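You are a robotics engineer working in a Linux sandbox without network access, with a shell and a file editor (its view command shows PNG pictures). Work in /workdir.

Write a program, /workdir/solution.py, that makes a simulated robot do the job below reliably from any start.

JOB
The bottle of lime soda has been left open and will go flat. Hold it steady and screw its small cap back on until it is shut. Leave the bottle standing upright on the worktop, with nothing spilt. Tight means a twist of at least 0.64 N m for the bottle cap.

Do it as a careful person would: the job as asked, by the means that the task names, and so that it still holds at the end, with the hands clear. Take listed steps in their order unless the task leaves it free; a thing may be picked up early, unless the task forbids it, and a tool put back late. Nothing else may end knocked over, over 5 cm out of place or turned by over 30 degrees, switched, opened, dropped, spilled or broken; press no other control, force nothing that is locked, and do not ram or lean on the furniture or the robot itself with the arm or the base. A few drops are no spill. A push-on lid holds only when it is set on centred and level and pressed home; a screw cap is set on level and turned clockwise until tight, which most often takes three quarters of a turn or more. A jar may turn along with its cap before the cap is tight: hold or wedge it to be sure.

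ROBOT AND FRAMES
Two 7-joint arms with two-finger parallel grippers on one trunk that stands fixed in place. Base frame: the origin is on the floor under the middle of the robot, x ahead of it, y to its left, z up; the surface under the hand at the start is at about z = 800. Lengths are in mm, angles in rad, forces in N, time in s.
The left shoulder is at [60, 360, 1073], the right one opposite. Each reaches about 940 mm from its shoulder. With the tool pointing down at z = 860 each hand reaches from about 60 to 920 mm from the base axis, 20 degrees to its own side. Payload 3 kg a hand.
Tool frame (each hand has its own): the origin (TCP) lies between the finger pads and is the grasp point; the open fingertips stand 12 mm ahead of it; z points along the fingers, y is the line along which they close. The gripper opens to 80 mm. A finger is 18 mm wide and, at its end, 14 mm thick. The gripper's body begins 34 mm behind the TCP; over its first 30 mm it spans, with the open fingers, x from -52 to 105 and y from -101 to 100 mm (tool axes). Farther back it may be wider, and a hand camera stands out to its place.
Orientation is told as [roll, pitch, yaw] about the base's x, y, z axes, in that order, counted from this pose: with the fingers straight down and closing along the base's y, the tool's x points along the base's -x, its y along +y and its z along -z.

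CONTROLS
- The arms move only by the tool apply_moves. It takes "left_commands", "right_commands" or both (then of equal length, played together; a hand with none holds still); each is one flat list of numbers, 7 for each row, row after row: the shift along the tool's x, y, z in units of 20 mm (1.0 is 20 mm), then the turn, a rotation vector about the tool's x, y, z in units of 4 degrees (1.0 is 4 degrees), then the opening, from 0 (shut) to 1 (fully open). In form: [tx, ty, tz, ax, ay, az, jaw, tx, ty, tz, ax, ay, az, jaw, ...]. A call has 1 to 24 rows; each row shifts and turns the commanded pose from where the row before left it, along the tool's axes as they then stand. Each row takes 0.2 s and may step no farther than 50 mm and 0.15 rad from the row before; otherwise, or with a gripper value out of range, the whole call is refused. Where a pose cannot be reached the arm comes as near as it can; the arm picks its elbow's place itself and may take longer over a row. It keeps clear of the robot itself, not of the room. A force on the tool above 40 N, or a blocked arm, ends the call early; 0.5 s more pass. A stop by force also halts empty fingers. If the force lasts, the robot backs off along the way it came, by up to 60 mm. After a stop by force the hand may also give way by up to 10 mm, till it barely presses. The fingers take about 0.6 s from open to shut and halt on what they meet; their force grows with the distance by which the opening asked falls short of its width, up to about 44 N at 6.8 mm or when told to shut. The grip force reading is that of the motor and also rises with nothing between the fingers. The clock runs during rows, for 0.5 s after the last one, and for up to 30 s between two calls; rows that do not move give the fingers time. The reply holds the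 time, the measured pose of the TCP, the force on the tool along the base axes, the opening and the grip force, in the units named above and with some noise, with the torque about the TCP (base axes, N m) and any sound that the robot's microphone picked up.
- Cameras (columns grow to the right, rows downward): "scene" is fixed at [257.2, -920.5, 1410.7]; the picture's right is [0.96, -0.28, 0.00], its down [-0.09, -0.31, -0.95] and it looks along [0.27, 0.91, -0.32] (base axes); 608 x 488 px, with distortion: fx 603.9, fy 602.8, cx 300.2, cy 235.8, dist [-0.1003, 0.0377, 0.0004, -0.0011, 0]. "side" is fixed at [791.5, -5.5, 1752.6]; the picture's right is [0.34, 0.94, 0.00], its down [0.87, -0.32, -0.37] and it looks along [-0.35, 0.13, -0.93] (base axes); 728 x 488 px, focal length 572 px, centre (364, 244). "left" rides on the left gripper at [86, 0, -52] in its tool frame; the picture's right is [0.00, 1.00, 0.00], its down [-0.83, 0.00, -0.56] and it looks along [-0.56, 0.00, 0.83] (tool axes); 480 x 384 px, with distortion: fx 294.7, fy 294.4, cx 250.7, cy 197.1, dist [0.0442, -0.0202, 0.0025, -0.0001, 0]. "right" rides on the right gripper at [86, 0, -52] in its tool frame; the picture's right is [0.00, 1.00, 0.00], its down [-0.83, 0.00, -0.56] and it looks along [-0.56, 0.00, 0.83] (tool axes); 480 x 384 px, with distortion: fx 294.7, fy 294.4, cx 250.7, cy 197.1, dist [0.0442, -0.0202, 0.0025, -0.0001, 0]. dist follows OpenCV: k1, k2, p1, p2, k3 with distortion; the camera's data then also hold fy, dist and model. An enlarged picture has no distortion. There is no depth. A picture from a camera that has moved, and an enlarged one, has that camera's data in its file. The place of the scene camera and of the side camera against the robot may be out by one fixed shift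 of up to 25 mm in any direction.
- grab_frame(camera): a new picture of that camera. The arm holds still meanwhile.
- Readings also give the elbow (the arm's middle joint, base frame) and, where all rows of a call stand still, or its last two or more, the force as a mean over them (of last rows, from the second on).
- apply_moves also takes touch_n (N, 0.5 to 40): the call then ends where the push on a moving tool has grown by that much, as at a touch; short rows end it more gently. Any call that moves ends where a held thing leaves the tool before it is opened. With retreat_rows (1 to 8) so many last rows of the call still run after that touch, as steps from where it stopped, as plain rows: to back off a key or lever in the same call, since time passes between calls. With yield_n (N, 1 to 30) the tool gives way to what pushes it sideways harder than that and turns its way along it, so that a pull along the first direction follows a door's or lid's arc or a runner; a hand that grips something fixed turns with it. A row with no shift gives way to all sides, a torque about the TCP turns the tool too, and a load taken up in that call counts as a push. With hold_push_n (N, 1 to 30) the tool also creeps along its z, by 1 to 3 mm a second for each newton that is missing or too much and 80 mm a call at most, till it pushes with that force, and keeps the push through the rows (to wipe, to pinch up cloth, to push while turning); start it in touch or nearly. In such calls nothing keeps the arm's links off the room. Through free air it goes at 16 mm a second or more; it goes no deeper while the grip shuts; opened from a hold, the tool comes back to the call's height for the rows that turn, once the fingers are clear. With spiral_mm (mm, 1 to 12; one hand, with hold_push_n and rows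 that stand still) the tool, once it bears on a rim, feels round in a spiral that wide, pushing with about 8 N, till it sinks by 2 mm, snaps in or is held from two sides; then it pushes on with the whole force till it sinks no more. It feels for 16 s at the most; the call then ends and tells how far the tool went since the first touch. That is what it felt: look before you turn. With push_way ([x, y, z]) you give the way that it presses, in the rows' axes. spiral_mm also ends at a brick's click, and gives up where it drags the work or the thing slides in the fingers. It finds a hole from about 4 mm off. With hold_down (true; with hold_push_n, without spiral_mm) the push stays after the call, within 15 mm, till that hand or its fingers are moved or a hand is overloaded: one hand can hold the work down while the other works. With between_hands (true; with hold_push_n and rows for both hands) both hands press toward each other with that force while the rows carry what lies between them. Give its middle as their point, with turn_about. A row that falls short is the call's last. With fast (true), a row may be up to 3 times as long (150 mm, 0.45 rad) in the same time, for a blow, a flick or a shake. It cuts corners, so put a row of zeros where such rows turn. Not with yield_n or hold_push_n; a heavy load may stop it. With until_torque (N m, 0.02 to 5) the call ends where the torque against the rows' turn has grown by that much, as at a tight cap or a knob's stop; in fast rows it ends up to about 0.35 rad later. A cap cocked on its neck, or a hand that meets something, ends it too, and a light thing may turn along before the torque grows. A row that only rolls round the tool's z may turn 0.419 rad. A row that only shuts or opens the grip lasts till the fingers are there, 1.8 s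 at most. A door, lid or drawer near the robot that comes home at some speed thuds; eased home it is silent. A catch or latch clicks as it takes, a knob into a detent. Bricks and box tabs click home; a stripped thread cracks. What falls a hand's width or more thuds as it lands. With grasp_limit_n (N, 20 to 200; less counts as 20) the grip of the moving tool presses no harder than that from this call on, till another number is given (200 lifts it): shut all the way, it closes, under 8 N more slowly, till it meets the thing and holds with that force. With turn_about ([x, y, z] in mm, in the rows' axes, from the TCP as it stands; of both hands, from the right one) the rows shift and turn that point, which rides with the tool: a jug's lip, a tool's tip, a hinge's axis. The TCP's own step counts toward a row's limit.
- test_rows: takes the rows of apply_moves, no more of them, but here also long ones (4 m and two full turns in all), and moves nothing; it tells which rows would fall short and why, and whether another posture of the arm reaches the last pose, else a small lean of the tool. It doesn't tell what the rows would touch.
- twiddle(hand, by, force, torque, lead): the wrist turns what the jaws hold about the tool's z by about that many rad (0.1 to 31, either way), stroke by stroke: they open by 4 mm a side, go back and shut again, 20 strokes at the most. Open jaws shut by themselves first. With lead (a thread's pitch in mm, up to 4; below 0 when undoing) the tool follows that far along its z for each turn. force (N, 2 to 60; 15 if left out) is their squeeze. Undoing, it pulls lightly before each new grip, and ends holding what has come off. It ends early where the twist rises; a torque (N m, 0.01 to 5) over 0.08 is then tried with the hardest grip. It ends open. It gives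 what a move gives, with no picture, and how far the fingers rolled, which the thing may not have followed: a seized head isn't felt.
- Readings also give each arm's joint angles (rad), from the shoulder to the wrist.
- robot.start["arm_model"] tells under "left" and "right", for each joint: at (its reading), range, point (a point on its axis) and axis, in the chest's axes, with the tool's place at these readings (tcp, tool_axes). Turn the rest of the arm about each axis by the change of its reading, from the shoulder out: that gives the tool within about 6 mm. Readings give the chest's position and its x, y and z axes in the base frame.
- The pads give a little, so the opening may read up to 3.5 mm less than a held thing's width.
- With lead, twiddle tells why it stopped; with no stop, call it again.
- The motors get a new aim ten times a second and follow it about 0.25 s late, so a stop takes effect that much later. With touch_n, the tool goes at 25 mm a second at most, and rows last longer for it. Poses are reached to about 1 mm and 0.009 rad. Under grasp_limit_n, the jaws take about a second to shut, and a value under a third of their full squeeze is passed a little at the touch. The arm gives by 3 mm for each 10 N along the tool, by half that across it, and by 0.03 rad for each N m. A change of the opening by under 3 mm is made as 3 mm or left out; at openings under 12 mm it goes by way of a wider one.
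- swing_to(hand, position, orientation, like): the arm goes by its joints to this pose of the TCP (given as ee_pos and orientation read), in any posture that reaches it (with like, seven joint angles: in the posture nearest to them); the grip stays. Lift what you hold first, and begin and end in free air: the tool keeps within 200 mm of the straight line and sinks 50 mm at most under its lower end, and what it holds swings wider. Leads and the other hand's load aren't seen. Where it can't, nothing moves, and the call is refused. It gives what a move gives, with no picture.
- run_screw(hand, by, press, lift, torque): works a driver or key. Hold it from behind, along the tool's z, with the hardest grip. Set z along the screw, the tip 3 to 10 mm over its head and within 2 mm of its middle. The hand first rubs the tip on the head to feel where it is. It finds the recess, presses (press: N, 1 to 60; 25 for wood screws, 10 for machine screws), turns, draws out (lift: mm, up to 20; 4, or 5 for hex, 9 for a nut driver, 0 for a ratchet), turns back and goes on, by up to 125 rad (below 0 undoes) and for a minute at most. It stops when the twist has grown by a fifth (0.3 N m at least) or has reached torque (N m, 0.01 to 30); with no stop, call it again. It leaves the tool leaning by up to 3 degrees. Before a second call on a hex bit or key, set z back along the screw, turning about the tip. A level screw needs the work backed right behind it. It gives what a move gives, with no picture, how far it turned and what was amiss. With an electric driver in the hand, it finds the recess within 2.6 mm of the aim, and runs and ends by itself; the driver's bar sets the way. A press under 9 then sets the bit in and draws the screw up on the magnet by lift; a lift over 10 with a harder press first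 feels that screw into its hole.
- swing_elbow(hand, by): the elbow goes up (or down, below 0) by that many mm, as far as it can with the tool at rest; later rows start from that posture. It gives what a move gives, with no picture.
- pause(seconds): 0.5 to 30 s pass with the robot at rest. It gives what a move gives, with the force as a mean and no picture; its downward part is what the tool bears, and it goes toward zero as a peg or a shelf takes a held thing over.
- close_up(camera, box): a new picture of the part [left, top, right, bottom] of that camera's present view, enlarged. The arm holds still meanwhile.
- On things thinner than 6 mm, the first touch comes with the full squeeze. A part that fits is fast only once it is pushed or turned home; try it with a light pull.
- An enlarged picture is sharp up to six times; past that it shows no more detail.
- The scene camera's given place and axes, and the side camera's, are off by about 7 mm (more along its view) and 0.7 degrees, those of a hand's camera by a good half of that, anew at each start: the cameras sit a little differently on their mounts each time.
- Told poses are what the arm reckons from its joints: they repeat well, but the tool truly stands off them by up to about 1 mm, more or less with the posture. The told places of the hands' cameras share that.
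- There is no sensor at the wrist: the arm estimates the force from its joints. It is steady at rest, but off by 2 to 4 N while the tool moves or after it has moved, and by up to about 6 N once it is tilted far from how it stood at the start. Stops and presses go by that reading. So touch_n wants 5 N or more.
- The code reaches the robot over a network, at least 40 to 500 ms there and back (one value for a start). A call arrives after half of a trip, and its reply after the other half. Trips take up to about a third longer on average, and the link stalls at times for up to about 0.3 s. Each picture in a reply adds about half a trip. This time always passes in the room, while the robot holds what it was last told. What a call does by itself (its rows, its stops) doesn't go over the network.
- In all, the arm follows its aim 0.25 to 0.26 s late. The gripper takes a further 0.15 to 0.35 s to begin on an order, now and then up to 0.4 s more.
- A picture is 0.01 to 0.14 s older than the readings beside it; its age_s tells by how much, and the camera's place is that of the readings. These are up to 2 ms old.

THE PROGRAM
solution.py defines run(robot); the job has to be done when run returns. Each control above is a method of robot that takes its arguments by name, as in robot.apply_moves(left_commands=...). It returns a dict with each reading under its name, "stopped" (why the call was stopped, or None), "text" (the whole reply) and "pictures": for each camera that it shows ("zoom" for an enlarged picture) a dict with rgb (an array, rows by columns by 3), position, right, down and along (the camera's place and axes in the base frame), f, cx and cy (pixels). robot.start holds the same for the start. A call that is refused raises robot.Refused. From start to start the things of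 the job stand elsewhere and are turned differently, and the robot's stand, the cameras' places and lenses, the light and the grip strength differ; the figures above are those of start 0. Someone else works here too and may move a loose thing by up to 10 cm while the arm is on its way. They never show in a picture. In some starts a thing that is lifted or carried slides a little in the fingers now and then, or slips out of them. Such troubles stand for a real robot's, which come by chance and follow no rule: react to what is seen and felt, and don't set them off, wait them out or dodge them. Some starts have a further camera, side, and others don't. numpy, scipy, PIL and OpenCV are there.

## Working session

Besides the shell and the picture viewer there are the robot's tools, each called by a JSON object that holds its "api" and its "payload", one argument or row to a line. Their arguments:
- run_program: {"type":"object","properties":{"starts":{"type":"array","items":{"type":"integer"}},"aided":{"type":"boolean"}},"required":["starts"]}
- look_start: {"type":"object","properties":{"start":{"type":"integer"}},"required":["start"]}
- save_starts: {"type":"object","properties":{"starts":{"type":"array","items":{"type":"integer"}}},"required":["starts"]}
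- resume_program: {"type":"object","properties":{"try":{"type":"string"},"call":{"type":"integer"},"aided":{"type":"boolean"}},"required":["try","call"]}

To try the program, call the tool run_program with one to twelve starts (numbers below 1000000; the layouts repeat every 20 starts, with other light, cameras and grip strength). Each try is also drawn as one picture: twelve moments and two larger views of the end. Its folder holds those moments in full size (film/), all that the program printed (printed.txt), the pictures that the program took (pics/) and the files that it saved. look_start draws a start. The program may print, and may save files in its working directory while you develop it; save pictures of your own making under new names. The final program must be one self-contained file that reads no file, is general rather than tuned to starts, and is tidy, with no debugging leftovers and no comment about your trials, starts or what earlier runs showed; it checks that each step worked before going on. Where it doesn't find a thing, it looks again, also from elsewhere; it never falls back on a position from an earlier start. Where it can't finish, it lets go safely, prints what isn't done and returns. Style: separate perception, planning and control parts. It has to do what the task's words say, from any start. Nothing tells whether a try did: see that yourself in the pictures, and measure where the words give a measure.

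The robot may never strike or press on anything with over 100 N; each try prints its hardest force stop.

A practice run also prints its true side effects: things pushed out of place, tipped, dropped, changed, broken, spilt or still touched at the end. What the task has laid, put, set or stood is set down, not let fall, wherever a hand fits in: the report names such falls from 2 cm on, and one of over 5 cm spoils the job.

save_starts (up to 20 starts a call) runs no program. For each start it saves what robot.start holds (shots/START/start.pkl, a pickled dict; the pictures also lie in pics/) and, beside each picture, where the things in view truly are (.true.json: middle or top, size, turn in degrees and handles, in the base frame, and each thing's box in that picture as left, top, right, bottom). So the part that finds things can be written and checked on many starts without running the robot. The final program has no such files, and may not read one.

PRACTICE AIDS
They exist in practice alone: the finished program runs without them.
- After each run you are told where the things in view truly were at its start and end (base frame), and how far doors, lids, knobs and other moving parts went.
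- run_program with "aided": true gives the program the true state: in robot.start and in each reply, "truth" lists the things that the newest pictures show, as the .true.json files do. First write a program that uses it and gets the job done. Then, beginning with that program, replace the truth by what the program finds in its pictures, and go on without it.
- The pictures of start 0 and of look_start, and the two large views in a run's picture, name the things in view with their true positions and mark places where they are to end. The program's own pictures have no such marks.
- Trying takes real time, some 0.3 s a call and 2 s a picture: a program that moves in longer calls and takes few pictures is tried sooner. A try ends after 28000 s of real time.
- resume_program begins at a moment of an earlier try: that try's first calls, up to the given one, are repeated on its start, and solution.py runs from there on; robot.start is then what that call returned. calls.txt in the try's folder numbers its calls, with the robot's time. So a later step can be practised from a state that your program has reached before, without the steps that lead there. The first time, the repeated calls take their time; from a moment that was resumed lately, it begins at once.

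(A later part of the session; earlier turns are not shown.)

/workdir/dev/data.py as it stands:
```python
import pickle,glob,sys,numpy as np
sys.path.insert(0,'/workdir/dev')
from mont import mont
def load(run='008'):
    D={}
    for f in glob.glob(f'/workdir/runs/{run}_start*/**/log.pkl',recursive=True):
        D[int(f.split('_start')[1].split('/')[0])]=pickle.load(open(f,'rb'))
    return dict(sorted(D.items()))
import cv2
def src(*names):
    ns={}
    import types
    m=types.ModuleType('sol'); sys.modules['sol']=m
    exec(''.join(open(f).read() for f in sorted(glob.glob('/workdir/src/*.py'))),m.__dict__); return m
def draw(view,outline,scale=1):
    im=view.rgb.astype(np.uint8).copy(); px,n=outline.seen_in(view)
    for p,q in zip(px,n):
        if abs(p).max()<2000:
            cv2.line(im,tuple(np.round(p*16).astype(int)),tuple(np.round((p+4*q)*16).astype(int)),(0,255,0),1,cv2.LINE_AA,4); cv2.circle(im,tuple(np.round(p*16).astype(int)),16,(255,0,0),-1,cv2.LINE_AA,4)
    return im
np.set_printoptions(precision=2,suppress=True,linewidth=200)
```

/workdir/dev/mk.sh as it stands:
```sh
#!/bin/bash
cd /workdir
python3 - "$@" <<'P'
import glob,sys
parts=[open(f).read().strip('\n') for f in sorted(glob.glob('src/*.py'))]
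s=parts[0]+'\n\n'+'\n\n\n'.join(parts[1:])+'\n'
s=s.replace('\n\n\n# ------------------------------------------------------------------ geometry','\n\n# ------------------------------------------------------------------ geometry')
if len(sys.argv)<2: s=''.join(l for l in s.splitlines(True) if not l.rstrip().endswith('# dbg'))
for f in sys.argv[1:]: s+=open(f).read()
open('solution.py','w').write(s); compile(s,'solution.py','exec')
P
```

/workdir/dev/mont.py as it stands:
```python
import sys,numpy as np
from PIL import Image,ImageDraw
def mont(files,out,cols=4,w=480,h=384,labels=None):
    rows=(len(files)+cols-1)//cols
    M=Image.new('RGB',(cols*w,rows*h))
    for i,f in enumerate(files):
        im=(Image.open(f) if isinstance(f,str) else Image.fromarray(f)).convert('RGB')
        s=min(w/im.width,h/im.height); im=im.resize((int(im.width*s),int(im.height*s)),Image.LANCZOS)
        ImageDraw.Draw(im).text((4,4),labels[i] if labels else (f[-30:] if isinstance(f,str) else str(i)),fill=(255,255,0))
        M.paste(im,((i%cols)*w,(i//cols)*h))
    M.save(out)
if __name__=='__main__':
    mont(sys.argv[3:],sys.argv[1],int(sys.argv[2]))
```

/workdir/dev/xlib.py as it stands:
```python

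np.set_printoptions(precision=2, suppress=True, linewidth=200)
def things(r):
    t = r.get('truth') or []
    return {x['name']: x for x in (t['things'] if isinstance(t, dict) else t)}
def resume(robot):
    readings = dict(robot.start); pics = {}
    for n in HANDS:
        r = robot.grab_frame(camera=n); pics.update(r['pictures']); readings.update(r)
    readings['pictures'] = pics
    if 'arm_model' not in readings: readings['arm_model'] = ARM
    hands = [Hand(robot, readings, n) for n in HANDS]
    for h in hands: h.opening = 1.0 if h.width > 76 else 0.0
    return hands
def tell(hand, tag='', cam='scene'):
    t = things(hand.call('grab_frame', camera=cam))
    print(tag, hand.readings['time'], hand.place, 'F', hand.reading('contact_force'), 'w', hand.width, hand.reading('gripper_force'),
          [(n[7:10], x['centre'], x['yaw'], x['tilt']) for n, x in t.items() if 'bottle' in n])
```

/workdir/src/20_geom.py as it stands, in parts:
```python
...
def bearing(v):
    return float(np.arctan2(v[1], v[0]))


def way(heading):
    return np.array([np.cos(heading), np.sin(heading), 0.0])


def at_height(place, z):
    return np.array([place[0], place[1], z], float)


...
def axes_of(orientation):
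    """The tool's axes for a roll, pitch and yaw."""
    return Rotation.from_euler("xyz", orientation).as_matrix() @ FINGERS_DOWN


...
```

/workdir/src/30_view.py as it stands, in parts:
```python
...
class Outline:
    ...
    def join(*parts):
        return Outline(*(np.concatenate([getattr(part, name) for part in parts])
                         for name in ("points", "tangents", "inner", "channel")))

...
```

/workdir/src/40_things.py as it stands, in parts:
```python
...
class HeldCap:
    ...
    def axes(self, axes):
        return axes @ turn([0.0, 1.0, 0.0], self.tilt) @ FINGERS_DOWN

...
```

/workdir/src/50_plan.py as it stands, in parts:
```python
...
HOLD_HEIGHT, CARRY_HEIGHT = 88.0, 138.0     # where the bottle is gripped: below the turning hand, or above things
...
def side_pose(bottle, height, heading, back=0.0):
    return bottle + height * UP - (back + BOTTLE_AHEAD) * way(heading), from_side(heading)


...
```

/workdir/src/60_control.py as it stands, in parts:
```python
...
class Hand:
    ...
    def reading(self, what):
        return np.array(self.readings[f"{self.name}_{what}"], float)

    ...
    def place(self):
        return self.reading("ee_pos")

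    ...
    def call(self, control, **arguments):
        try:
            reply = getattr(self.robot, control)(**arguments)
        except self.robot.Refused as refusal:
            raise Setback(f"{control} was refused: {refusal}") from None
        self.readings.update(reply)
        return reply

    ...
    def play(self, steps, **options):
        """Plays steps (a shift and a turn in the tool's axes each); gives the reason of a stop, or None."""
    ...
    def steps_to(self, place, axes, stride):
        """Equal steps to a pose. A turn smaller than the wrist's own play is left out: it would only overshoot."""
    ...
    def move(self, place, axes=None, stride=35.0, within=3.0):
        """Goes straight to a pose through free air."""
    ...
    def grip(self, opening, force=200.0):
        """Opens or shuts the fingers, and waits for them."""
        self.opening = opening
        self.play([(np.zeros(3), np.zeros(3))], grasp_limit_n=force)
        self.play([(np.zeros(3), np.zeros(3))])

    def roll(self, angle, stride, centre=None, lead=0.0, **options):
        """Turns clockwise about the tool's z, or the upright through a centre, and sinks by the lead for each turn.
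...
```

```bash
cd /workdir; python3 dev/calls.py 019_start9 158 200 | cut -c1-250
```

```text
158 184.5 r roll<grip_on_neck<screw_cap 1 {} [576.5, 160.5, 1015.8] [-0.003, 0.002, -2.145] F [-0.7, 1.2, 0.6] T [-0.19, -0.14, 0.08] w 48.0 0.0   
159 186.2 r grip<grip_on_neck<screw_cap 1 {'grasp_limit_n': 200.0} [576.4, 160.5, 1015.9] [-0.003, 0.002, -2.145] F [-1.1, 1.3, 0.8] T [-0.21, -0.17, 0.07] w 30.2 46.3   
160 187.0 r grip<grip_on_neck<screw_cap 1 {} [576.4, 160.5, 1015.9] [-0.003, 0.002, -2.145] F [-1.2, 1.4, 0.7] T [-0.21, -0.18, 0.06] w 30.2 46.6   
161 189.5 r roll<screw_cap<cap_bottle 24 {'until_torque': 0.35} [576.7, 160.2, 1015.6] [-0.002, 0.002, -2.789] F [-2.5, -0.5, -0.3] T [0.16, -0.23, 0.1] w 30.2 46.5  stopped in row 7 (right hand): the torque grew by the amount asked; the commanded po
162 190.3 r roll<tighten<screw_cap 1 {} [576.6, 160.2, 1015.6] [-0.001, 0.002, -2.817] F [-0.7, -0.7, -1.9] T [0.18, -0.12, 0.48] w 30.1 46.9   
163 191.1 r roll<tighten<screw_cap 1 {} [576.6, 160.2, 1015.5] [-0.002, 0.002, -2.858] F [-1.4, -0.6, 0.5] T [0.09, -0.25, 0.6] w 30.1 46.0   
164 191.9 r roll<tighten<screw_cap 1 {} [576.5, 160.1, 1015.5] [-0.002, 0.002, -2.896] F [-0.8, -1.8, -0.2] T [0.1, -0.28, 0.57] w 30.1 46.6   
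165 192.7 r roll<tighten<screw_cap 1 {} [576.5, 160.1, 1015.5] [-0.002, 0.002, -2.93] F [-0.7, -1.9, -1.1] T [0.06, -0.2, 0.61] w 30.1 46.7   
166 193.4 r roll<tighten<screw_cap 1 {} [576.5, 160.0, 1015.5] [-0.002, 0.002, -2.967] F [-1.8, 0.1, -1.2] T [-0.14, -0.24, 0.73] w 30.1 46.1   
167 194.2 r roll<tighten<screw_cap 1 {} [576.5, 160.0, 1015.5] [-0.002, 0.002, -3.011] F [-2.5, -0.4, 0.8] T [0.01, -0.39, 0.55] w 30.1 46.6   
168 195.0 r roll<tighten<screw_cap 1 {} [576.8, 159.7, 1015.5] [-0.002, 0.003, -3.048] F [-1.5, -2.4, 0.5] T [0.07, -0.19, 0.49] w 30.1 46.1   
169 195.8 r roll<tighten<screw_cap 1 {} [576.6, 159.5, 1015.4] [0.0, 0.004, -3.084] F [1.6, -3.6, 0.2] T [0.11, 0.09, 0.64] w 30.1 46.4   
170 196.7 r roll<tighten<screw_cap 1 {} [576.5, 160.0, 1015.4] [0.001, 0.004, -3.122] F [0.1, -2.0, 0.0] T [-0.1, 0.05, 0.88] w 30.1 46.4   
171 197.4 r roll<tighten<screw_cap 1 {} [576.6, 160.1, 1015.5] [-0.001, 0.004, 3.108] F [0.0, -2.2, -0.1] T [0.27, 0.08, 0.49] w 30.1 46.1   
172 198.8 r roll<tighten<screw_cap 1 {} [574.4, 161.3, 1015.4] [-0.002, 0.002, 3.075] F [-4.5, -1.1, 1.7] T [0.0, -0.1, 0.72] w 30.2 46.6   
173 199.5 r roll<tighten<screw_cap 1 {} [574.5, 161.0, 1015.4] [-0.004, 0.002, 3.053] F [-4.7, -0.8, 0.5] T [-0.05, -0.07, 1.06] w 30.1 46.3   
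174 200.3 r roll<tighten<screw_cap 1 {} [574.5, 160.7, 1015.4] [-0.002, -0.002, 3.014] F [-4.8, -0.5, -1.1] T [0.05, -0.12, 1.15] w 30.2 46.7   
175 201.2 r roll<tighten<screw_cap 1 {} [574.7, 160.8, 1015.2] [0.002, -0.001, 2.965] F [-4.2, -0.6, 0.3] T [-0.33, 0.13, 1.07] w 30.4 46.7   
176 202.3 r grip<lift_off<cap_bottle 1 {'grasp_limit_n': 200.0} [576.5, 159.8, 1015.3] [-0.005, 0.001, 2.936] F [-1.2, -0.5, 1.3] T [-0.1, -0.11, 0.06] w 48.4 0.1   
177 203.2 r grip<lift_off<cap_bottle 1 {} [576.5, 159.9, 1015.3] [-0.005, 0.001, 2.936] F [-1.1, -0.6, 1.3] T [-0.1, -0.11, 0.06] w 48.4 0.2   
178 205.0 r feel<lift_off<cap_bottle 6 {'touch_n': 8.0} [576.7, 159.6, 1044.1] [-0.005, 0.002, 2.937] F [-1.6, -0.2, -1.6] T [0.05, -0.23, -0.01] w 48.4 0.1   
179 205.8 r move<draw_back<lift_off 1 {} [576.3, 159.6, 1064.0] [-0.003, 0.002, 2.937] F [-2.4, -2.2, -0.1] T [0.15, -0.22, 0.02] w 48.4 0.1   
180 207.2 r roll<look_at_capped_neck<cap_bottle 4 {} [576.5, 159.6, 1064.6] [0.0, -0.005, 1.721] F [-1.0, -0.9, 0.1] T [0.15, -0.11, 0.06] w 48.4 0.1   
181 210.0 r move<hover_over_neck<look_at_capped_neck 11 {} [577.3, 160.6, 1063.7] [0.002, 0.0, 0.794] F [-1.4, -2.0, 0.5] T [0.16, -0.3, 0.06] w 48.4 0.2   
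182 close_up part_view<close_up<view_neck [('bottle o', [573.0, 162.0, 907.0], -167.0, 0), ('bottle c', [573.0, 162.0, 1010.0], 106.0, 0)]
      fit fit_capped_neck look_at_capped_neck [572.13 161.72 201.49] 1.0
      fit fit_capped_neck look_at_capped_neck [571.08 160.61 202.91] 0.66
183 211.7 r grip<stand_back<<module> 1 {'grasp_limit_n': 200.0} [577.3, 160.7, 1063.6] [0.002, 0.0, 0.798] F [-1.4, -2.0, 0.5] T [0.16, -0.31, 0.06] w 79.9 0.2   
184 213.0 r grip<stand_back<<module> 1 {} [577.3, 160.6, 1063.6] [0.002, 0.0, 0.798] F [-1.4, -2.0, 0.6] T [0.17, -0.31, 0.07] w 79.9 0.0   
185 214.6 r move<rise<swing 5 {} [548.2, 133.2, 1219.2] [0.002, 0.0, 0.798] F [-0.3, -1.8, -2.0] T [0.14, -0.12, 0.1] w 79.9 0.0   
186 217.6 r swing<wait_at<stand_back 0 {} [419.9, -439.8, 1219.8] [0.002, 0.002, 0.003] F [-2.0, -0.8, 1.8] T [-0.03, -0.19, 0.03] w 79.9 0.1   
187 223.2 l grip<leave_bottle<stand_back 1 {'grasp_limit_n': 200.0} [574.8, 161.3, 888.4] [-1.73, 1.564, 0.691] F [-0.4, 1.3, 2.5] T [0.04, 0.06, 0.26] w 75.9 0.1   
188 224.0 l grip<leave_bottle<stand_back 1 {} [574.8, 161.3, 888.4] [-1.74, 1.564, 0.681] F [-0.4, 1.0, 3.2] T [0.05, 0.02, 0.26] w 76.0 0.0   
189 225.6 l move<leave_bottle<stand_back 5 {} [510.0, 218.4, 886.9] [-1.719, 1.568, 0.7] F [-0.4, -0.2, -4.7] T [-0.16, -0.1, 0.08] w 76.6 0.1   
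190 227.8 l move<draw_back<rise 8 {} [510.4, 219.5, 1064.0] [-1.133, 1.567, 1.288] F [1.3, -0.1, -3.2] T [0.1, 0.21, -0.09] w 76.9 0.1   
191 229.4 l move<rise<leave_bottle 5 {} [510.2, 219.9, 1220.4] [-0.316, 1.569, 2.103] F [-0.7, -1.2, -5.2] T [-0.15, -0.16, 0.15] w 77.1 0.1   
```

```bash
cd /workdir; cat > dev/x4.py <<'E'
def both(left, right, tag):
    t = things(left.call('grab_frame', camera='left'))
    print(tag, 'L', left.place, 'F', left.reading('contact_force') @ left.axes, 'T', left.reading('ft_torque') @ left.axes, 'w', left.width,
          '| R F', right.reading('contact_force') @ left.axes, 'tw %.2f' % right.twist, [(x['centre'], x['yaw'], x['tilt']) for n, x in t.items() if 'bottle' in n])
def run(robot):
    left, right = resume(robot)
    both(left, right, 'start')
    right.roll(-0.03, 0.03); both(left, right, 'relax')
    left.grip(1.0); both(left, right, 'open')
    left.call('close_up', camera='left', box=[40, 200, 240, 360]); left.call('close_up', camera='left', box=[270, 200, 470, 360])
    p0 = left.place
    for d in ([0, 3, 0], [0, 0, 0], [0, -3, 0], [0, 0, 0], [0, 0, -3], [0, 0, -6], [0, 0, -10], [0, 0, -15], [0, 0, -20]):
        print(left.play(left.steps_to(p0 + left.axes @ d, left.axes, 2.0)), end=' '); both(left, right, str(d))
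E
dev/mk.sh dev/xlib.py dev/x4.py
```

```text
(no output)
```

{"api": "resume_program", "payload": {
  "try": "019_start9",
  "call": 175,
  "aided": true
}}

```text
start 9: the program ran to its end; ended at 221 s after 28 calls; force stops 0; side effects: soda bottle is still touched; soda bottle/cap is still touched; picture: runs/022_start9/film.png
truly, at the start (base frame, mm): bottle of lime soda middle [577.0, 159.0, 907.0], turned -161.0 degrees; bottle cap middle [730.0, -80.0, 808.0], turned 0.0 degrees
truly, at the end (base frame, mm): bottle of lime soda middle [557.0, 168.0, 908.0], turned -167.0 degrees; bottle cap middle [563.0, 167.0, 1011.0], turned 106.0 degrees; glass mug middle [866.0, 216.0, 847.0], turned 118.0 degrees; coaster middle [880.0, -80.0, 803.0], turned 10.0 degrees
truly, parts that move: kitchen scale tare button slides from 0 (shut) to 2 (open) mm: -0 at the start, -0 to -0 on the way, -0 at the end; kettle switch turns from 0 (shut) to 14 (open) degrees: 0 at the start, 0 to 0 on the way, 0 at the end; top drawer slides from 0 (shut) to 360 (open) mm: 0 at the start, 0 to 0 on the way, 0 at the end; middle drawer slides from 0 (shut) to 360 (open) mm: 0 at the start, 0 to 0 on the way, 0 at the end
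start L [575.3 160.6 888.2] F [ 1.8  -2.41  3.49] T [-0.97 -0.18 -0.25] w 61.2 | R F [ 0.3   3.29 -2.68] tw 1.07 [([573.0, 161.0, 907.0], -169.0, 0), ([574.0, 161.0, 1010.0], 104.0, 0)]
relax L [575.7 160.7 888.3] F [3.32 1.05 2.54] T [-0.37 -0.23 -0.07] w 61.5 | R F [-1.12  1.64 -2.56] tw 0.36 [([574.0, 161.0, 907.0], -168.0, 0), ([574.0, 160.0, 1010.0], 105.0, 1)]
open L [575.7 160.8 888.4] F [ 3.12 -1.48  2.68] T [-0.12 -0.32 -0.1 ] w 62.7 | R F [-0.71  2.18 -2.74] tw 0.20 [([574.0, 161.0, 907.0], -168.0, 0), ([574.0, 161.0, 1010.0], 105.0, 1)]
None [0, 3, 0] L [575.2 160.5 888.5] F [ 2.51 -5.17  2.62] T [-0.26 -0.29 -0.2 ] w 63.1 | R F [-0.51  4.11 -2.5 ] tw 0.30 [([573.0, 161.0, 907.0], -168.0, 1), ([574.0, 161.0, 1010.0], 105.0, 1)]
None [0, 0, 0] L [575.1 160.5 888.5] F [ 2.81 -4.88  2.61] T [-0.23 -0.22 -0.14] w 63.3 | R F [-0.51  3.75 -2.42] tw 0.26 [([573.0, 161.0, 907.0], -168.0, 1), ([574.0, 161.0, 1010.0], 105.0, 1)]
None [0, -3, 0] L [577.4 162.4 888.6] F [ 6.41 -1.87  0.56] T [ 0.1  -0.27 -0.39] w 70.8 | R F [-1.01  4.4  -1.04] tw 0.08 [([573.0, 160.0, 907.0], -167.0, 1), ([574.0, 160.0, 1010.0], 106.0, 1)]
None [0, 0, 0] L [577.3 162.5 888.7] F [ 5.11 -7.33  2.85] T [ 0.03 -0.23 -0.33] w 71.5 | R F [-0.8   6.27 -1.67] tw 0.19 [([572.0, 160.0, 907.0], -167.0, 1), ([573.0, 160.0, 1010.0], 106.0, 1)]
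None [0, 0, -3] L [575.1 162.6 888.7] F [ 3.91 -9.71  6.19] T [-0.11 -0.46 -0.43] w 72.2 | R F [-1.09  8.87 -4.17] tw 0.20 [([570.0, 160.0, 908.0], -167.0, 1), ([572.0, 161.0, 1010.0], 106.0, 1)]
None [0, 0, -6] L [572.4 163.4 889.1] F [  4.21 -10.18  11.85] T [-0.13 -0.73 -0.45] w 73.2 | R F [ 0.57 10.08 -7.67] tw 0.26 [([567.0, 160.0, 908.0], -167.0, 2), ([570.0, 161.0, 1010.0], 106.0, 2)]
None [0, 0, -10] L [569.  166.  889.3] F [  4.88 -10.28  16.35] T [-0.09 -1.09 -0.65] w 73.8 | R F [  2.09  12.02 -12.96] tw 0.27 [([564.0, 163.0, 908.0], -167.0, 2), ([568.0, 163.0, 1010.0], 106.0, 2)]
None [0, 0, -15] L [566.6 168.4 889.5] F [ 7.28 -9.62 20.37] T [ 0.12 -1.57 -0.6 ] w 74.8 | R F [  3.03  12.02 -16.63] tw 0.20 [([561.0, 165.0, 908.0], -167.0, 3), ([566.0, 164.0, 1011.0], 106.0, 3)]
None [0, 0, -20] L [562.2 172.2 889.9] F [ 9.08 -8.96 27.75] T [-0.01 -2.12 -0.69] w 75.5 | R F [  1.81  11.22 -21.57] tw 0.30 [([557.0, 168.0, 908.0], -167.0, 4), ([563.0, 167.0, 1011.0], 106.0, 4)]
```

```bash
cd /workdir; ls runs/022_start9/pics | grep png | tail -16; f=$(ls runs/022_start9/pics/*.png | tail -14); python3 dev/mont.py dev/v.png 3 $(echo $f | cut -d' ' -f1,3,4,5,9,14)
```

```text
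205_left.png
206_right.png
207_left.png
209_left.png
212_left.png
213_zoom.png
214_zoom.png
216_left.png
219_left.png
221_left.png
223_left.png
225_left.png
227_left.png
229_left.png
231_left.png
233_left.png
```

View /workdir/dev/v.png

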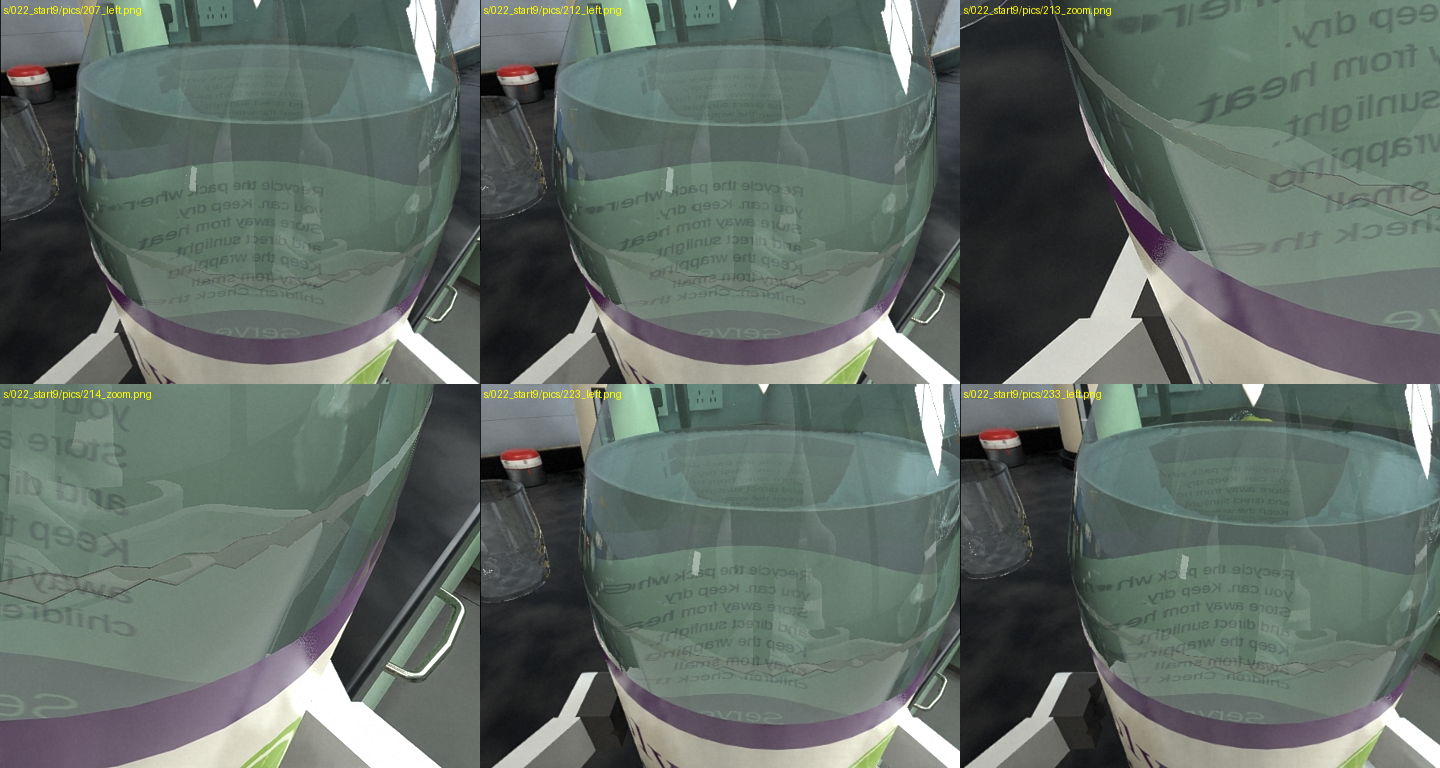

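```bash
cd /workdir; cat > dev/t18.py <<'E'
from data import *
S=src()
for d in sorted(sum([glob.glob('/workdir/runs/'+a) for a in sys.argv[1:]],[])):
    L=pickle.load(open(f'{d}/log.pkl','rb')); st=dict(L['start']); out=[]; held=False
    for e in L['log']:
        if e['kind']!='call': continue
        st.update(e['reply'])
        t=e['reply'].get('truth') or []; t=t['things'] if isinstance(t,dict) else t
        b=[x for x in t if x['name'].startswith('bottle of')]
        if b and e['reply'].get('pictures') and st['left_grip_width']<70:
            ax=S.axes_of(st['left_orientation']); h=np.degrees(S.bearing(ax[:,2]))
            rel=(np.array(b[0]['centre'])-st['left_ee_pos'])@ax
            o='%4.1f w%.1f z%.1f'%((b[0]['yaw']-h)%30,st['left_grip_width'],rel[2])
            if not out or out[-1][:4]!=o[:4]: out.append(o)
    print(d[-11:],' | '.join(out))
E
python3 dev/t18.py '019_*' '018_*' '017_*' '016_*'
```

```text
Traceback (most recent call last):
  File "/workdir/dev/t18.py", line 4, in <module>
    L=pickle.load(open(f'{d}/log.pkl','rb')); st=dict(L['start']); out=[]; held=False
                  ~~~~^^^^^^^^^^^^^^^^^^^^^
FileNotFoundError: [Errno 2] No such file or directory: '/workdir/runs/016_start0/log.pkl'
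```

```bash
cd /workdir; python3 dev/t18.py '019_*' '018_*' '017_*'
```

```text
/017_start0 
/017_start1 25.6 w55.4 z2.0 | 25.7 w55.4 z2.1 | 25.6 w55.4 z2.2 | 25.5 w55.4 z3.1 | 25.7 w55.4 z2.7 | 25.0 w55.4 z2.4 | 25.2 w55.4 z2.4 | 20.7 w54.7 z0.7 | 23.5 w57.6 z-1.7 | 23.6 w58.7 z-2.7 | 23.5 w59.0 z-2.5 | 23.3 w59.8 z-2.2 | 24.1 w60.5 z-2.0
017_start15 25.7 w57.5 z1.9 | 25.6 w57.5 z1.7 | 25.7 w57.5 z1.9 | 25.0 w57.5 z1.3 | 22.9 w57.5 z1.4 | 20.0 w56.8 z0.4 | 24.6 w63.5 z-2.7 | 23.9 w63.5 z-2.6 | 24.1 w63.5 z-2.4 | 24.0 w63.7 z-2.5 | 23.8 w63.9 z-2.7 | 24.5 w64.4 z-2.6 | 24.4 w64.6 z-3.2
/017_start2 15.4 w56.1 z1.2 | 14.6 w56.1 z1.7 | 14.8 w56.1 z1.7 | 15.1 w56.1 z1.8 | 15.3 w56.1 z1.7 | 14.5 w56.1 z1.7 | 14.7 w56.1 z1.8 | 14.4 w56.1 z2.0 | 14.5 w56.1 z1.8 | 15.1 w56.1 z1.8
/017_start4 
/017_start8 
/018_start0  7.4 w58.6 z1.0 |  7.5 w58.6 z1.0 | 10.6 w58.1 z0.4 |  9.9 w58.1 z0.3 | 10.3 w58.1 z0.4 | 10.2 w58.1 z0.6 | 10.3 w58.1 z0.7 | 10.2 w58.1 z0.9 | 10.5 w58.1 z0.9 | 10.6 w58.1 z1.0 |  9.9 w58.1 z0.7
/018_start1 27.9 w58.3 z3.4 | 28.0 w58.3 z3.3 | 27.9 w58.3 z3.4 | 28.0 w58.3 z3.4 | 27.9 w58.7 z3.6 | 28.0 w58.7 z3.6 | 27.9 w58.7 z3.6 | 28.0 w58.7 z3.7 | 28.1 w58.3 z3.9 | 28.3 w58.3 z4.0 | 26.1 w58.3 z2.4 | 24.6 w58.0 z3.8 | 20.1 w58.0 z3.2 | 17.1 w57.2 z3.0 | 14.7 w56.9 z2.2 | 15.3 w56.9 z2.7
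018_start15 25.2 w58.9 z1.7 | 25.1 w58.9 z1.9 | 14.9 w57.5 z1.1 | 15.2 w57.5 z1.0 | 14.4 w57.5 z1.0 | 12.5 w57.7 z0.9 | 12.3 w57.7 z-0.1 | 12.1 w57.7 z0.1
/018_start2 13.5 w57.3 z2.0 | 13.4 w57.3 z2.2 | 14.5 w57.3 z2.8 | 14.8 w57.3 z2.7 | 13.9 w57.3 z2.6 | 14.1 w57.3 z2.7 | 14.3 w57.3 z2.9 | 14.4 w57.3 z2.7 | 14.5 w57.3 z2.9 | 14.6 w57.3 z3.0 | 13.9 w57.3 z2.8
/018_start4 23.3 w59.0 z0.5 | 22.5 w58.7 z1.0 | 20.6 w58.7 z-0.3 | 17.7 w58.0 z-0.8 | 15.3 w57.6 z-0.4 | 14.7 w57.6 z-0.8 | 15.1 w57.6 z0.2 | 15.3 w57.6 z-1.0 | 15.4 w57.6 z-0.7 | 14.8 w57.6 z-0.3
/018_start8  7.5 w58.8 z2.7 |  7.7 w58.8 z2.7 |  7.6 w58.8 z2.7 |  8.5 w58.8 z2.2 |  8.6 w58.8 z2.1 |  8.4 w58.8 z1.9 |  8.6 w58.7 z2.8 |  8.5 w58.7 z2.8 |  8.6 w58.7 z2.8 |  8.8 w58.7 z2.7 |  9.1 w58.7 z2.7 |  9.5 w58.7 z2.8 |  8.6 w58.7 z2.6 |  8.8 w58.8 z2.7 |  8.9 w58.8 z2.6 |  7.8 w58.8 z2.5 |  7.0 w58.9 z2.9 |  6.4 w58.9 z3.0
019_start10  1.4 w58.6 z3.3
019_start11 13.4 w56.0 z3.3 | 13.3 w56.0 z3.4 | 14.1 w55.9 z3.7
019_start12 16.7 w57.0 z3.4 | 14.6 w56.7 z4.9
/019_start3 
/019_start5 24.8 w58.5 z4.0 | 24.9 w58.5 z4.1 | 14.9 w56.9 z4.1
/019_start6 23.8 w58.0 z3.6 | 23.7 w58.0 z3.6 | 23.8 w58.0 z3.7 | 23.7 w58.0 z3.7 | 14.5 w56.6 z4.4
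/019_start7 15.6 w56.3 z3.7 | 14.3 w56.3 z3.6
/019_start9  0.9 w58.0 z3.0 |  0.8 w58.0 z3.0 | 29.9 w58.0 z1.4 | 24.3 w62.4 z-2.2
```

```bash
cd /workdir; python3 dev/calls.py 019_start9 30 44 | cut -c1-200; cat > dev/x5.py <<'E'
def run(robot):
    left, right = resume(robot)
    h0 = bearing(left.axes[:, 2]); foot = at_height(left.place + 3.5 * way(h0), left.place[2] - HOLD_HEIGHT)
    for d in np.arange(-15, 21, 3.0):
        left.move(*side_pose(foot, HOLD_HEIGHT, h0 + np.radians(d)), stride=10, within=0.8)
        out = []
        left.grip(59 / 80); out += [left.width, left.reading('gripper_force')]
        left.grip(0.0, 24.0); out += [left.width, left.reading('gripper_force')]
        left.grip(0.0, 24.0); out += [left.width, left.reading('gripper_force')]
        b = [x for n, x in things(left.call('grab_frame', camera='left')).items() if n.startswith('bottle of')][0]
        print(d, 'rel %.1f' % ((b['yaw'] - np.degrees(bearing(left.axes[:, 2]))) % 30), np.array(out), (b['centre'] - left.place) @ left.axes)
        left.grip(0.92)
E
dev/mk.sh dev/xlib.py dev/x5.py
```

```text
30 close_up part_view<close_up<measure_cap [('bottle o', [577.0, 159.0, 907.0], -161.0, 0)]
      fit fit_upright measure_cap [727.77 -81.73 800.  ] 1.0
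31 17.9 r swing<wait_at<cap_bottle 0 {} [421.1, -439.4, 1219.4] [-0.001, 0.004, 0.002] F [-2.7, -1.5, -0.2] T [0.24, -0.28, 0.07] w 79.9 0.0   
32 21.6 l swing<grip_bottle<cap_bottle 0 {} [453.7, 262.2, 1220.0] [1.344, 1.571, -2.525] F [0.1, -1.0, 0.5] T [-0.09, -0.17, 0.16] w 79.9 0.1   
33 24.1 l move<grip_bottle<cap_bottle 10 {} [453.1, 261.9, 888.0] [-2.358, 1.571, 0.056] F [-0.3, 0.4, 2.9] T [0.09, 0.34, -0.02] w 79.9 0.2   
34 close_up part_view<close_up<measure_bottle [('bottle o', [577.0, 159.0, 907.0], -161.0, 0), ('bottle c', [730.0, -80.0, 808.0], 0.0, 0)]
      fit fit_upright measure_bottle [577.8 159.  801.6] 0.99
35 25.5 l move<grip_bottle<cap_bottle 2 {} [497.7, 230.9, 887.4] [1.457, 1.571, -2.414] F [-0.5, 1.0, 1.2] T [0.01, 0.2, -0.03] w 79.9 0.2   
36 close_up part_view<close_up<measure_bottle [('bottle o', [577.0, 159.0, 907.0], -161.0, 0), ('bottle c', [730.0, -80.0, 808.0], 0.0, 0)]
      fit fit_upright measure_bottle [577.88 158.59 802.17] 0.99
37 26.9 l move<grip_bottle<cap_bottle 2 {} [534.7, 197.1, 888.4] [1.214, 1.571, -2.656] F [-0.7, -0.8, 0.4] T [-0.12, -0.01, 0.04] w 79.9 0.0   
38 close_up part_view<close_up<measure_bottle [('bottle o', [577.0, 159.0, 907.0], -161.0, 0), ('bottle c', [730.0, -80.0, 808.0], 0.0, 0)]
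      fit fit_upright measure_bottle [577.98 158.27 801.68] 0.96
39 28.9 l move<grip_bottle<cap_bottle 5 {} [575.0, 160.9, 888.2] [0.56, 1.571, 2.972] F [0.1, 0.5, 1.3] T [0.07, 0.13, 0.05] w 79.9 0.0   
40 31.1 l grip<grip_bottle<cap_bottle 1 {'grasp_limit_n': 26.0} [575.0, 160.9, 888.3] [1.004, 1.571, -2.868] F [0.2, 0.5, 1.4] T [0.07, 0.03, 0.07] w 58.0 24.4   
41 31.9 l grip<grip_bottle<cap_bottle 1 {} [575.0, 160.9, 888.3] [0.923, 1.571, -2.948] F [-0.1, 1.2, 1.3] T [0.07, 0.19, 0.04] w 58.0 25.1   
42 35.5 r swing<pick_cap<cap_bottle 0 {} [690.9, -94.7, 1220.4] [-0.002, -0.004, 0.396] F [-1.9, -1.4, 0.6] T [0.12, -0.09, 0.09] w 79.9 0.0   
43 37.2 r move<pick_cap<cap_bottle 5 {} [727.6, -78.3, 1064.5] [-0.002, -0.004, 0.396] F [-1.1, -0.2, -0.5] T [0.05, -0.16, -0.06] w 79.9 0.1   
44 38.6 r move<pick_cap<cap_bottle 4 {} [727.4, -78.1, 934.1] [-0.002, -0.004, 0.396] F [-2.2, -0.3, 1.0] T [0.1, -0.28, 0.12] w 79.9 0.0   
```

{"api": "resume_program", "payload": {
  "try": "019_start9",
  "call": 39,
  "aided": true
}}

```text
start 9: the program ran to its end; ended at 135 s after 122 calls; force stops 0; side effects: none; picture: runs/023_start9/film.png
truly, at the start (base frame, mm): bottle of lime soda middle [577.0, 159.0, 907.0], turned -161.0 degrees; bottle cap middle [730.0, -80.0, 808.0], turned 0.0 degrees
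truly, at the end (base frame, mm): bottle of lime soda middle [574.0, 160.0, 907.0], turned -161.0 degrees; bottle cap middle [730.0, -80.0, 808.0], turned 0.0 degrees; glass mug middle [866.0, 216.0, 847.0], turned 118.0 degrees; coaster middle [880.0, -80.0, 803.0], turned 10.0 degrees
truly, parts that move: kitchen scale tare button slides from 0 (shut) to 2 (open) mm: -0 at the start, -0 to -0 on the way, -0 at the end
-15.0 rel 14.7 [60.1  5.1 56.6 21.2 56.6 21.3] [18.8   0.07  1.39]
-12.0 rel 12.9 [60.1  7.1 57.  21.2 57.  21.3] [18.8   0.29  2.26]
-9.0 rel 10.1 [60.5  7.5 57.8 20.5 57.8 20.4] [18.7   0.25  2.41]
-6.0 rel 6.8 [60.6  8.2 58.1 21.2 58.1 20.6] [18.7   0.26  2.24]
-3.0 rel 3.9 [60.8  8.6 58.2 20.8 58.2 20.9] [18.41  0.23  2.1 ]
0.0 rel 0.7 [61.   8.8 58.2 22.1 58.2 21.8] [18.5   0.2   1.56]
3.0 rel 27.8 [61.   8.4 58.2 21.6 58.2 21.6] [18.4   0.17  0.91]
6.0 rel 24.6 [60.9  7.7 58.  22.3 58.  22. ] [19.3  -0.23  0.33]
9.0 rel 20.9 [60.6  7.  57.5 21.6 57.5 21.3] [18.   -0.32  0.87]
12.0 rel 16.8 [60.1  6.7 57.  21.3 57.  21.3] [18.9   0.28  0.51]
15.0 rel 15.0 [60.1  5.1 56.7 20.9 56.7 20.4] [18.2  -0.08 -0.72]
18.0 rel 12.8 [60.1  6.9 57.  21.5 57.  21.8] [18.3   0.63 -0.7 ]
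```

```bash
cd /workdir; python3 - <<'E'
s=open('dev/x4.py').read().split('def run')[0]
s+='''def run(robot):
    left, right = resume(robot)
    both(left, right, 'start')
    right.roll(-0.03, 0.03); both(left, right, 'relax')
    left.grip(1.0); both(left, right, 'open')
    for i in range(10):
        right.roll(-0.04, 0.04); left.call('pause', seconds=0.5); both(left, right, 'back')
    for i in range(14):
        right.roll(0.05, 0.05); left.call('pause', seconds=0.5); both(left, right, 'on')
'''
open('dev/x4.py','w').write(s)
E
dev/mk.sh dev/xlib.py dev/x4.py
```

```text
(no output)
```

{"api": "resume_program", "payload": {
  "try": "019_start9",
  "call": 175,
  "aided": true
}}

```text
start 9: the program ran to its end; ended at 259 s after 80 calls; force stops 0; side effects: soda bottle is still touched; soda bottle/cap is still touched; picture: runs/024_start9/film.png
truly, at the start (base frame, mm): bottle of lime soda middle [577.0, 159.0, 907.0], turned -161.0 degrees; bottle cap middle [730.0, -80.0, 808.0], turned 0.0 degrees
truly, at the end (base frame, mm): bottle of lime soda middle [570.0, 158.0, 908.0], turned -168.0 degrees; bottle cap middle [573.0, 160.0, 1010.0], turned 102.0 degrees; glass mug middle [866.0, 216.0, 847.0], turned 118.0 degrees; coaster middle [880.0, -80.0, 803.0], turned 10.0 degrees
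.93] T [ 0.65 -0.05  0.02] w 76.4 | R F [-0.79  4.13 -1.61] tw -0.35 [([571.0, 159.0, 907.0], -166.0, 1), ([572.0, 159.0, 1010.0], 109.0, 1)]
on L [576.8 162.8 889.1] F [ 4.3  -3.93  0.67] T [ 0.06 -0.04 -0.06] w 77.4 | R F [-0.3   4.1  -2.38] tw 0.10 [([570.0, 158.0, 907.0], -167.0, 1), ([572.0, 159.0, 1010.0], 108.0, 1)]
on L [576.6 162.7 889.1] F [ 5.2  -4.16  0.4 ] T [-0.28 -0.07 -0.05] w 77.8 | R F [ 0.5   3.87 -2.03] tw 0.59 [([570.0, 158.0, 907.0], -168.0, 1), ([572.0, 159.0, 1010.0], 106.0, 1)]
on L [576.5 162.7 889.1] F [ 5.82 -4.79  0.03] T [-0.79 -0.19 -0.27] w 78.5 | R F [ 1.77  5.16 -2.05] tw 0.74 [([570.0, 158.0, 908.0], -169.0, 1), ([572.0, 159.0, 1010.0], 106.0, 1)]
on L [576.4 162.8 889.2] F [ 5.83 -4.72 -0.61] T [-0.91 -0.16 -0.41] w 78.7 | R F [ 1.27  4.98 -1.39] tw 0.80 [([570.0, 158.0, 908.0], -169.0, 2), ([572.0, 160.0, 1010.0], 105.0, 2)]
on L [576.2 162.7 889.2] F [ 6.24 -4.21 -0.72] T [-0.93 -0.14 -0.44] w 79.1 | R F [-0.13  3.97  0.29] tw 0.97 [([569.0, 158.0, 908.0], -169.0, 2), ([572.0, 160.0, 1010.0], 104.0, 2)]
on L [576.2 162.8 889.3] F [ 6.15 -4.27 -0.92] T [-0.86 -0.13 -0.54] w 79.1 | R F [0.64 5.41 0.67] tw 1.02 [([569.0, 158.0, 908.0], -169.0, 2), ([572.0, 160.0, 1010.0], 102.0, 2)]
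on L [576.2 162.8 889.3] F [ 5.66 -4.34 -0.84] T [-0.8  -0.11 -0.58] w 79.2 | R F [1.93 5.56 0.38] tw 0.98 [([569.0, 158.0, 908.0], -169.0, 2), ([572.0, 160.0, 1010.0], 101.0, 2)]
on L [576.4 162.9 889.3] F [ 6.26 -4.39 -0.62] T [-0.69 -0.15 -0.6 ] w 79.2 | R F [1.02 5.91 0.56] tw 0.84 [([570.0, 158.0, 908.0], -169.0, 2), ([572.0, 160.0, 1010.0], 101.0, 2)]
on L [576.4 162.8 889.3] F [ 6.36 -4.1  -0.19] T [-0.63 -0.21 -0.51] w 79.2 | R F [1.71 6.47 0.24] tw 0.84 [([570.0, 158.0, 908.0], -169.0, 2), ([572.0, 160.0, 1010.0], 101.0, 2)]
on L [576.5 162.8 889.3] F [ 6.16 -4.39 -0.46] T [-0.56 -0.21 -0.57] w 79.2 | R F [1.21 6.85 0.86] tw 0.69 [([570.0, 158.0, 908.0], -169.0, 2), ([573.0, 160.0, 1010.0], 102.0, 2)]
on L [576.3 162.8 889.3] F [ 6.45 -3.91 -0.68] T [-0.47 -0.18 -0.51] w 79.2 | R F [0.02 6.37 0.02] tw 0.56 [([570.0, 158.0, 908.0], -169.0, 2), ([572.0, 160.0, 1010.0], 102.0, 2)]
on L [576.5 162.9 889.3] F [ 6.77 -4.51 -0.45] T [-0.55 -0.26 -0.56] w 79.4 | R F [-0.13  8.03  0.72] tw 0.59 [([570.0, 158.0, 908.0], -168.0, 2), ([573.0, 160.0, 1010.0], 102.0, 2)]
on L [576.7 162.8 889.4] F [ 6.88 -4.77 -0.31] T [-0.54 -0.34 -0.56] w 79.4 | R F [1.18 7.26 2.03] tw 0.64 [([570.0, 158.0, 908.0], -168.0, 2), ([573.0, 160.0, 1010.0], 102.0, 2)]
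```

```bash
cd /workdir; head -14 runs/024_start9/printed.txt
```

```text
start L [575.3 160.6 888.2] F [ 1.8  -2.41  3.49] T [-0.97 -0.18 -0.25] w 61.2 | R F [ 0.3   3.29 -2.68] tw 1.07 [([573.0, 161.0, 907.0], -169.0, 0), ([574.0, 161.0, 1010.0], 104.0, 0)]
relax L [575.7 160.7 888.3] F [3.11 0.63 2.57] T [-0.37 -0.23  0.02] w 61.5 | R F [-0.82  1.62 -2.84] tw 0.37 [([574.0, 161.0, 907.0], -168.0, 0), ([574.0, 160.0, 1010.0], 105.0, 1)]
open L [575.7 160.8 888.4] F [ 3.12 -1.48  2.68] T [-0.12 -0.32 -0.1 ] w 62.7 | R F [-0.71  2.18 -2.74] tw 0.20 [([574.0, 161.0, 907.0], -168.0, 0), ([574.0, 161.0, 1010.0], 105.0, 1)]
back L [575.7 160.7 888.5] F [ 2.62 -0.98  3.38] T [ 0.31 -0.25 -0.18] w 63.1 | R F [ 0.39  2.84 -2.96] tw -0.09 [([574.0, 161.0, 907.0], -167.0, 1), ([574.0, 161.0, 1010.0], 106.0, 1)]
back L [577.6 162.7 888.5] F [ 2.31 -5.22  4.08] T [ 0.73 -0.38 -0.33] w 70.3 | R F [-0.69  6.17 -2.76] tw -0.32 [([573.0, 161.0, 907.0], -166.0, 1), ([574.0, 160.0, 1010.0], 107.0, 1)]
back L [577.7 163.  888.6] F [ 2.21 -5.31  3.62] T [ 0.87 -0.44 -0.08] w 71.7 | R F [-0.8   6.9  -3.98] tw -0.51 [([573.0, 160.0, 907.0], -166.0, 1), ([574.0, 160.0, 1010.0], 108.0, 1)]
back L [577.4 163.  888.7] F [ 2.8  -4.8   2.88] T [ 0.94 -0.37 -0.1 ] w 72.7 | R F [ 0.9   4.91 -3.85] tw -0.54 [([572.0, 160.0, 907.0], -166.0, 1), ([574.0, 160.0, 1010.0], 108.0, 1)]
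back L [577.2 163.1 888.7] F [ 3.49 -4.57  2.42] T [ 0.88 -0.34 -0.07] w 73.5 | R F [-0.3   4.24 -3.62] tw -0.60 [([572.0, 160.0, 907.0], -166.0, 1), ([573.0, 160.0, 1010.0], 108.0, 1)]
back L [577.1 162.9 888.8] F [ 4.79 -2.81  1.29] T [ 0.9  -0.22  0.11] w 74.2 | R F [-0.39  2.69 -0.88] tw -0.69 [([572.0, 160.0, 907.0], -166.0, 1), ([573.0, 160.0, 1010.0], 108.0, 1)]
back L [577.1 163.  888.8] F [ 4.89 -2.48  1.06] T [ 1.12 -0.08  0.13] w 74.6 | R F [-0.18  2.78  0.09] tw -0.71 [([572.0, 160.0, 907.0], -166.0, 1), ([573.0, 160.0, 1010.0], 108.0, 1)]
back L [577.1 163.  888.8] F [ 4.89 -1.87  1.44] T [ 1.25 -0.09  0.12] w 75.0 | R F [ 0.11  2.02 -0.41] tw -0.94 [([572.0, 159.0, 907.0], -165.0, 1), ([573.0, 160.0, 1010.0], 109.0, 1)]
back L [577.2 163.  888.9] F [ 4.7  -2.57  2.17] T [ 1.29 -0.04  0.11] w 75.2 | R F [ 1.61  3.94 -1.69] tw -0.87 [([572.0, 159.0, 907.0], -165.0, 1), ([573.0, 160.0, 1010.0], 109.0, 1)]
back L [577.2 163.3 888.9] F [ 4.28 -2.56  1.67] T [ 1.25 -0.14  0.08] w 75.5 | R F [ 0.72  2.78 -2.76] tw -0.86 [([571.0, 159.0, 907.0], -165.0, 1), ([572.0, 160.0, 1010.0], 111.0, 0)]
on L [576.9 162.9 889. ] F [ 4.69 -2.78  0.93] T [ 0.65 -0.05  0.02] w 76.4 | R F [-0.79  4.13 -1.61] tw -0.35 [([571.0, 159.0, 907.0], -166.0, 1), ([572.0, 159.0, 1010.0], 109.0, 1)]
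```

```bash
cd /workdir; python3 - <<'E'
s=open('dev/x4.py').read().split('def run')[0]
s+='''def run(robot):
    left, right = resume(robot)
    right.roll(-0.05, 0.05)
    left.grip(1.0); both(left, right, 'open')
    right.play([(np.zeros(3), np.zeros(3))] * 10, hold_push_n=22.0, hold_down=True); both(left, right, 'press')
    for i in range(9):
        print(left.play([(np.array([0, 2.0, 0]), np.zeros(3))])); left.call('pause', seconds=0.5); both(left, right, 'y')
        if np.linalg.norm(left.reading('contact_force')) > 30: break
'''
open('dev/x4.py','w').write(s)
E
dev/mk.sh dev/xlib.py dev/x4.py
```

```text
(no output)
```

{"api": "resume_program", "payload": {
  "try": "019_start9",
  "call": 175,
  "aided": true
}}

```text
start 9: the program ran to its end; ended at 230 s after 35 calls; force stops 0; side effects: soda bottle is still touched; soda bottle/cap is still touched; picture: runs/025_start9/film.png
truly, at the start (base frame, mm): bottle of lime soda middle [577.0, 159.0, 907.0], turned -161.0 degrees; bottle cap middle [730.0, -80.0, 808.0], turned 0.0 degrees
truly, at the end (base frame, mm): bottle of lime soda middle [568.0, 156.0, 908.0], turned -165.0 degrees; bottle cap middle [572.0, 158.0, 1010.0], turned 108.0 degrees; glass mug middle [866.0, 216.0, 847.0], turned 118.0 degrees; coaster middle [880.0, -80.0, 803.0], turned 10.0 degrees
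open L [575.8 161.1 888.5] F [ 3.61 -2.32  2.61] T [-0.13 -0.35 -0.07] w 62.6 | R F [ 0.49  2.19 -3.4 ] tw 0.28 [([574.0, 161.0, 907.0], -167.0, 0), ([574.0, 161.0, 1010.0], 106.0, 0)]
press L [576.  161.5 888.4] F [ 0.91 -3.52  3.7 ] T [-0.14 -0.16  0.08] w 63.3 | R F [21.19  5.42 -3.69] tw 0.25 [([574.0, 162.0, 907.0], -167.0, 0), ([574.0, 162.0, 1010.0], 106.0, 0)]
None
y L [578.  163.7 888.3] F [ -0.12 -11.31   5.17] T [ 0.06 -0.15 -0.06] w 70.6 | R F [21.41  8.94 -3.92] tw 0.19 [([573.0, 161.0, 907.0], -167.0, 0), ([574.0, 162.0, 1010.0], 106.0, 0)]
None
y L [578.  163.7 888.4] F [ -0.96 -16.56   5.74] T [ 0.11 -0.16  0.02] w 71.4 | R F [21.74 10.7  -4.25] tw 0.23 [([573.0, 161.0, 907.0], -166.0, 0), ([574.0, 161.0, 1010.0], 107.0, 0)]
None
y L [577.9 163.7 888.4] F [  0.68 -18.96   5.93] T [ 0.14 -0.13 -0.  ] w 72.1 | R F [22.17 11.97 -4.56] tw 0.20 [([573.0, 161.0, 907.0], -166.0, 0), ([574.0, 161.0, 1009.0], 107.0, 0)]
None
y L [577.  163.  889.1] F [  1.93 -21.38   5.74] T [ 0.12 -0.32  0.03] w 72.8 | R F [21.78 14.23 -4.81] tw 0.02 [([572.0, 160.0, 907.0], -166.0, 1), ([573.0, 161.0, 1010.0], 107.0, 1)]
None
y L [576.3 162.4 889.2] F [  2.51 -23.02   5.42] T [ 0.05 -0.47 -0.11] w 73.2 | R F [21.42 16.41 -4.14] tw 0.13 [([571.0, 159.0, 907.0], -166.0, 1), ([573.0, 160.0, 1010.0], 107.0, 1)]
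None
y L [575.5 161.3 889.2] F [  0.93 -25.66   6.69] T [ 0.13 -0.56 -0.46] w 73.5 | R F [23.04 18.44 -3.78] tw -0.22 [([570.0, 158.0, 908.0], -166.0, 2), ([573.0, 160.0, 1010.0], 108.0, 1)]
None
y L [575.5 161.4 889.2] F [  0.99 -27.82   7.73] T [ 0.16 -0.56 -0.48] w 73.6 | R F [22.91 18.84 -4.32] tw -0.18 [([570.0, 158.0, 908.0], -166.0, 2), ([573.0, 160.0, 1010.0], 108.0, 2)]
None
y L [573.8 159.8 889.6] F [  1.89 -28.55   7.06] T [ 0.42 -0.46 -0.75] w 74.1 | R F [23.08 20.99 -4.31] tw -0.35 [([569.0, 157.0, 908.0], -165.0, 2), ([572.0, 159.0, 1010.0], 108.0, 2)]
None
y L [572.9 158.8 889.6] F [  1.25 -29.51   7.39] T [ 0.5  -0.54 -0.9 ] w 74.1 | R F [21.74 22.57 -5.38] tw -0.31 [([568.0, 156.0, 908.0], -165.0, 2), ([572.0, 158.0, 1010.0], 108.0, 2)]
```

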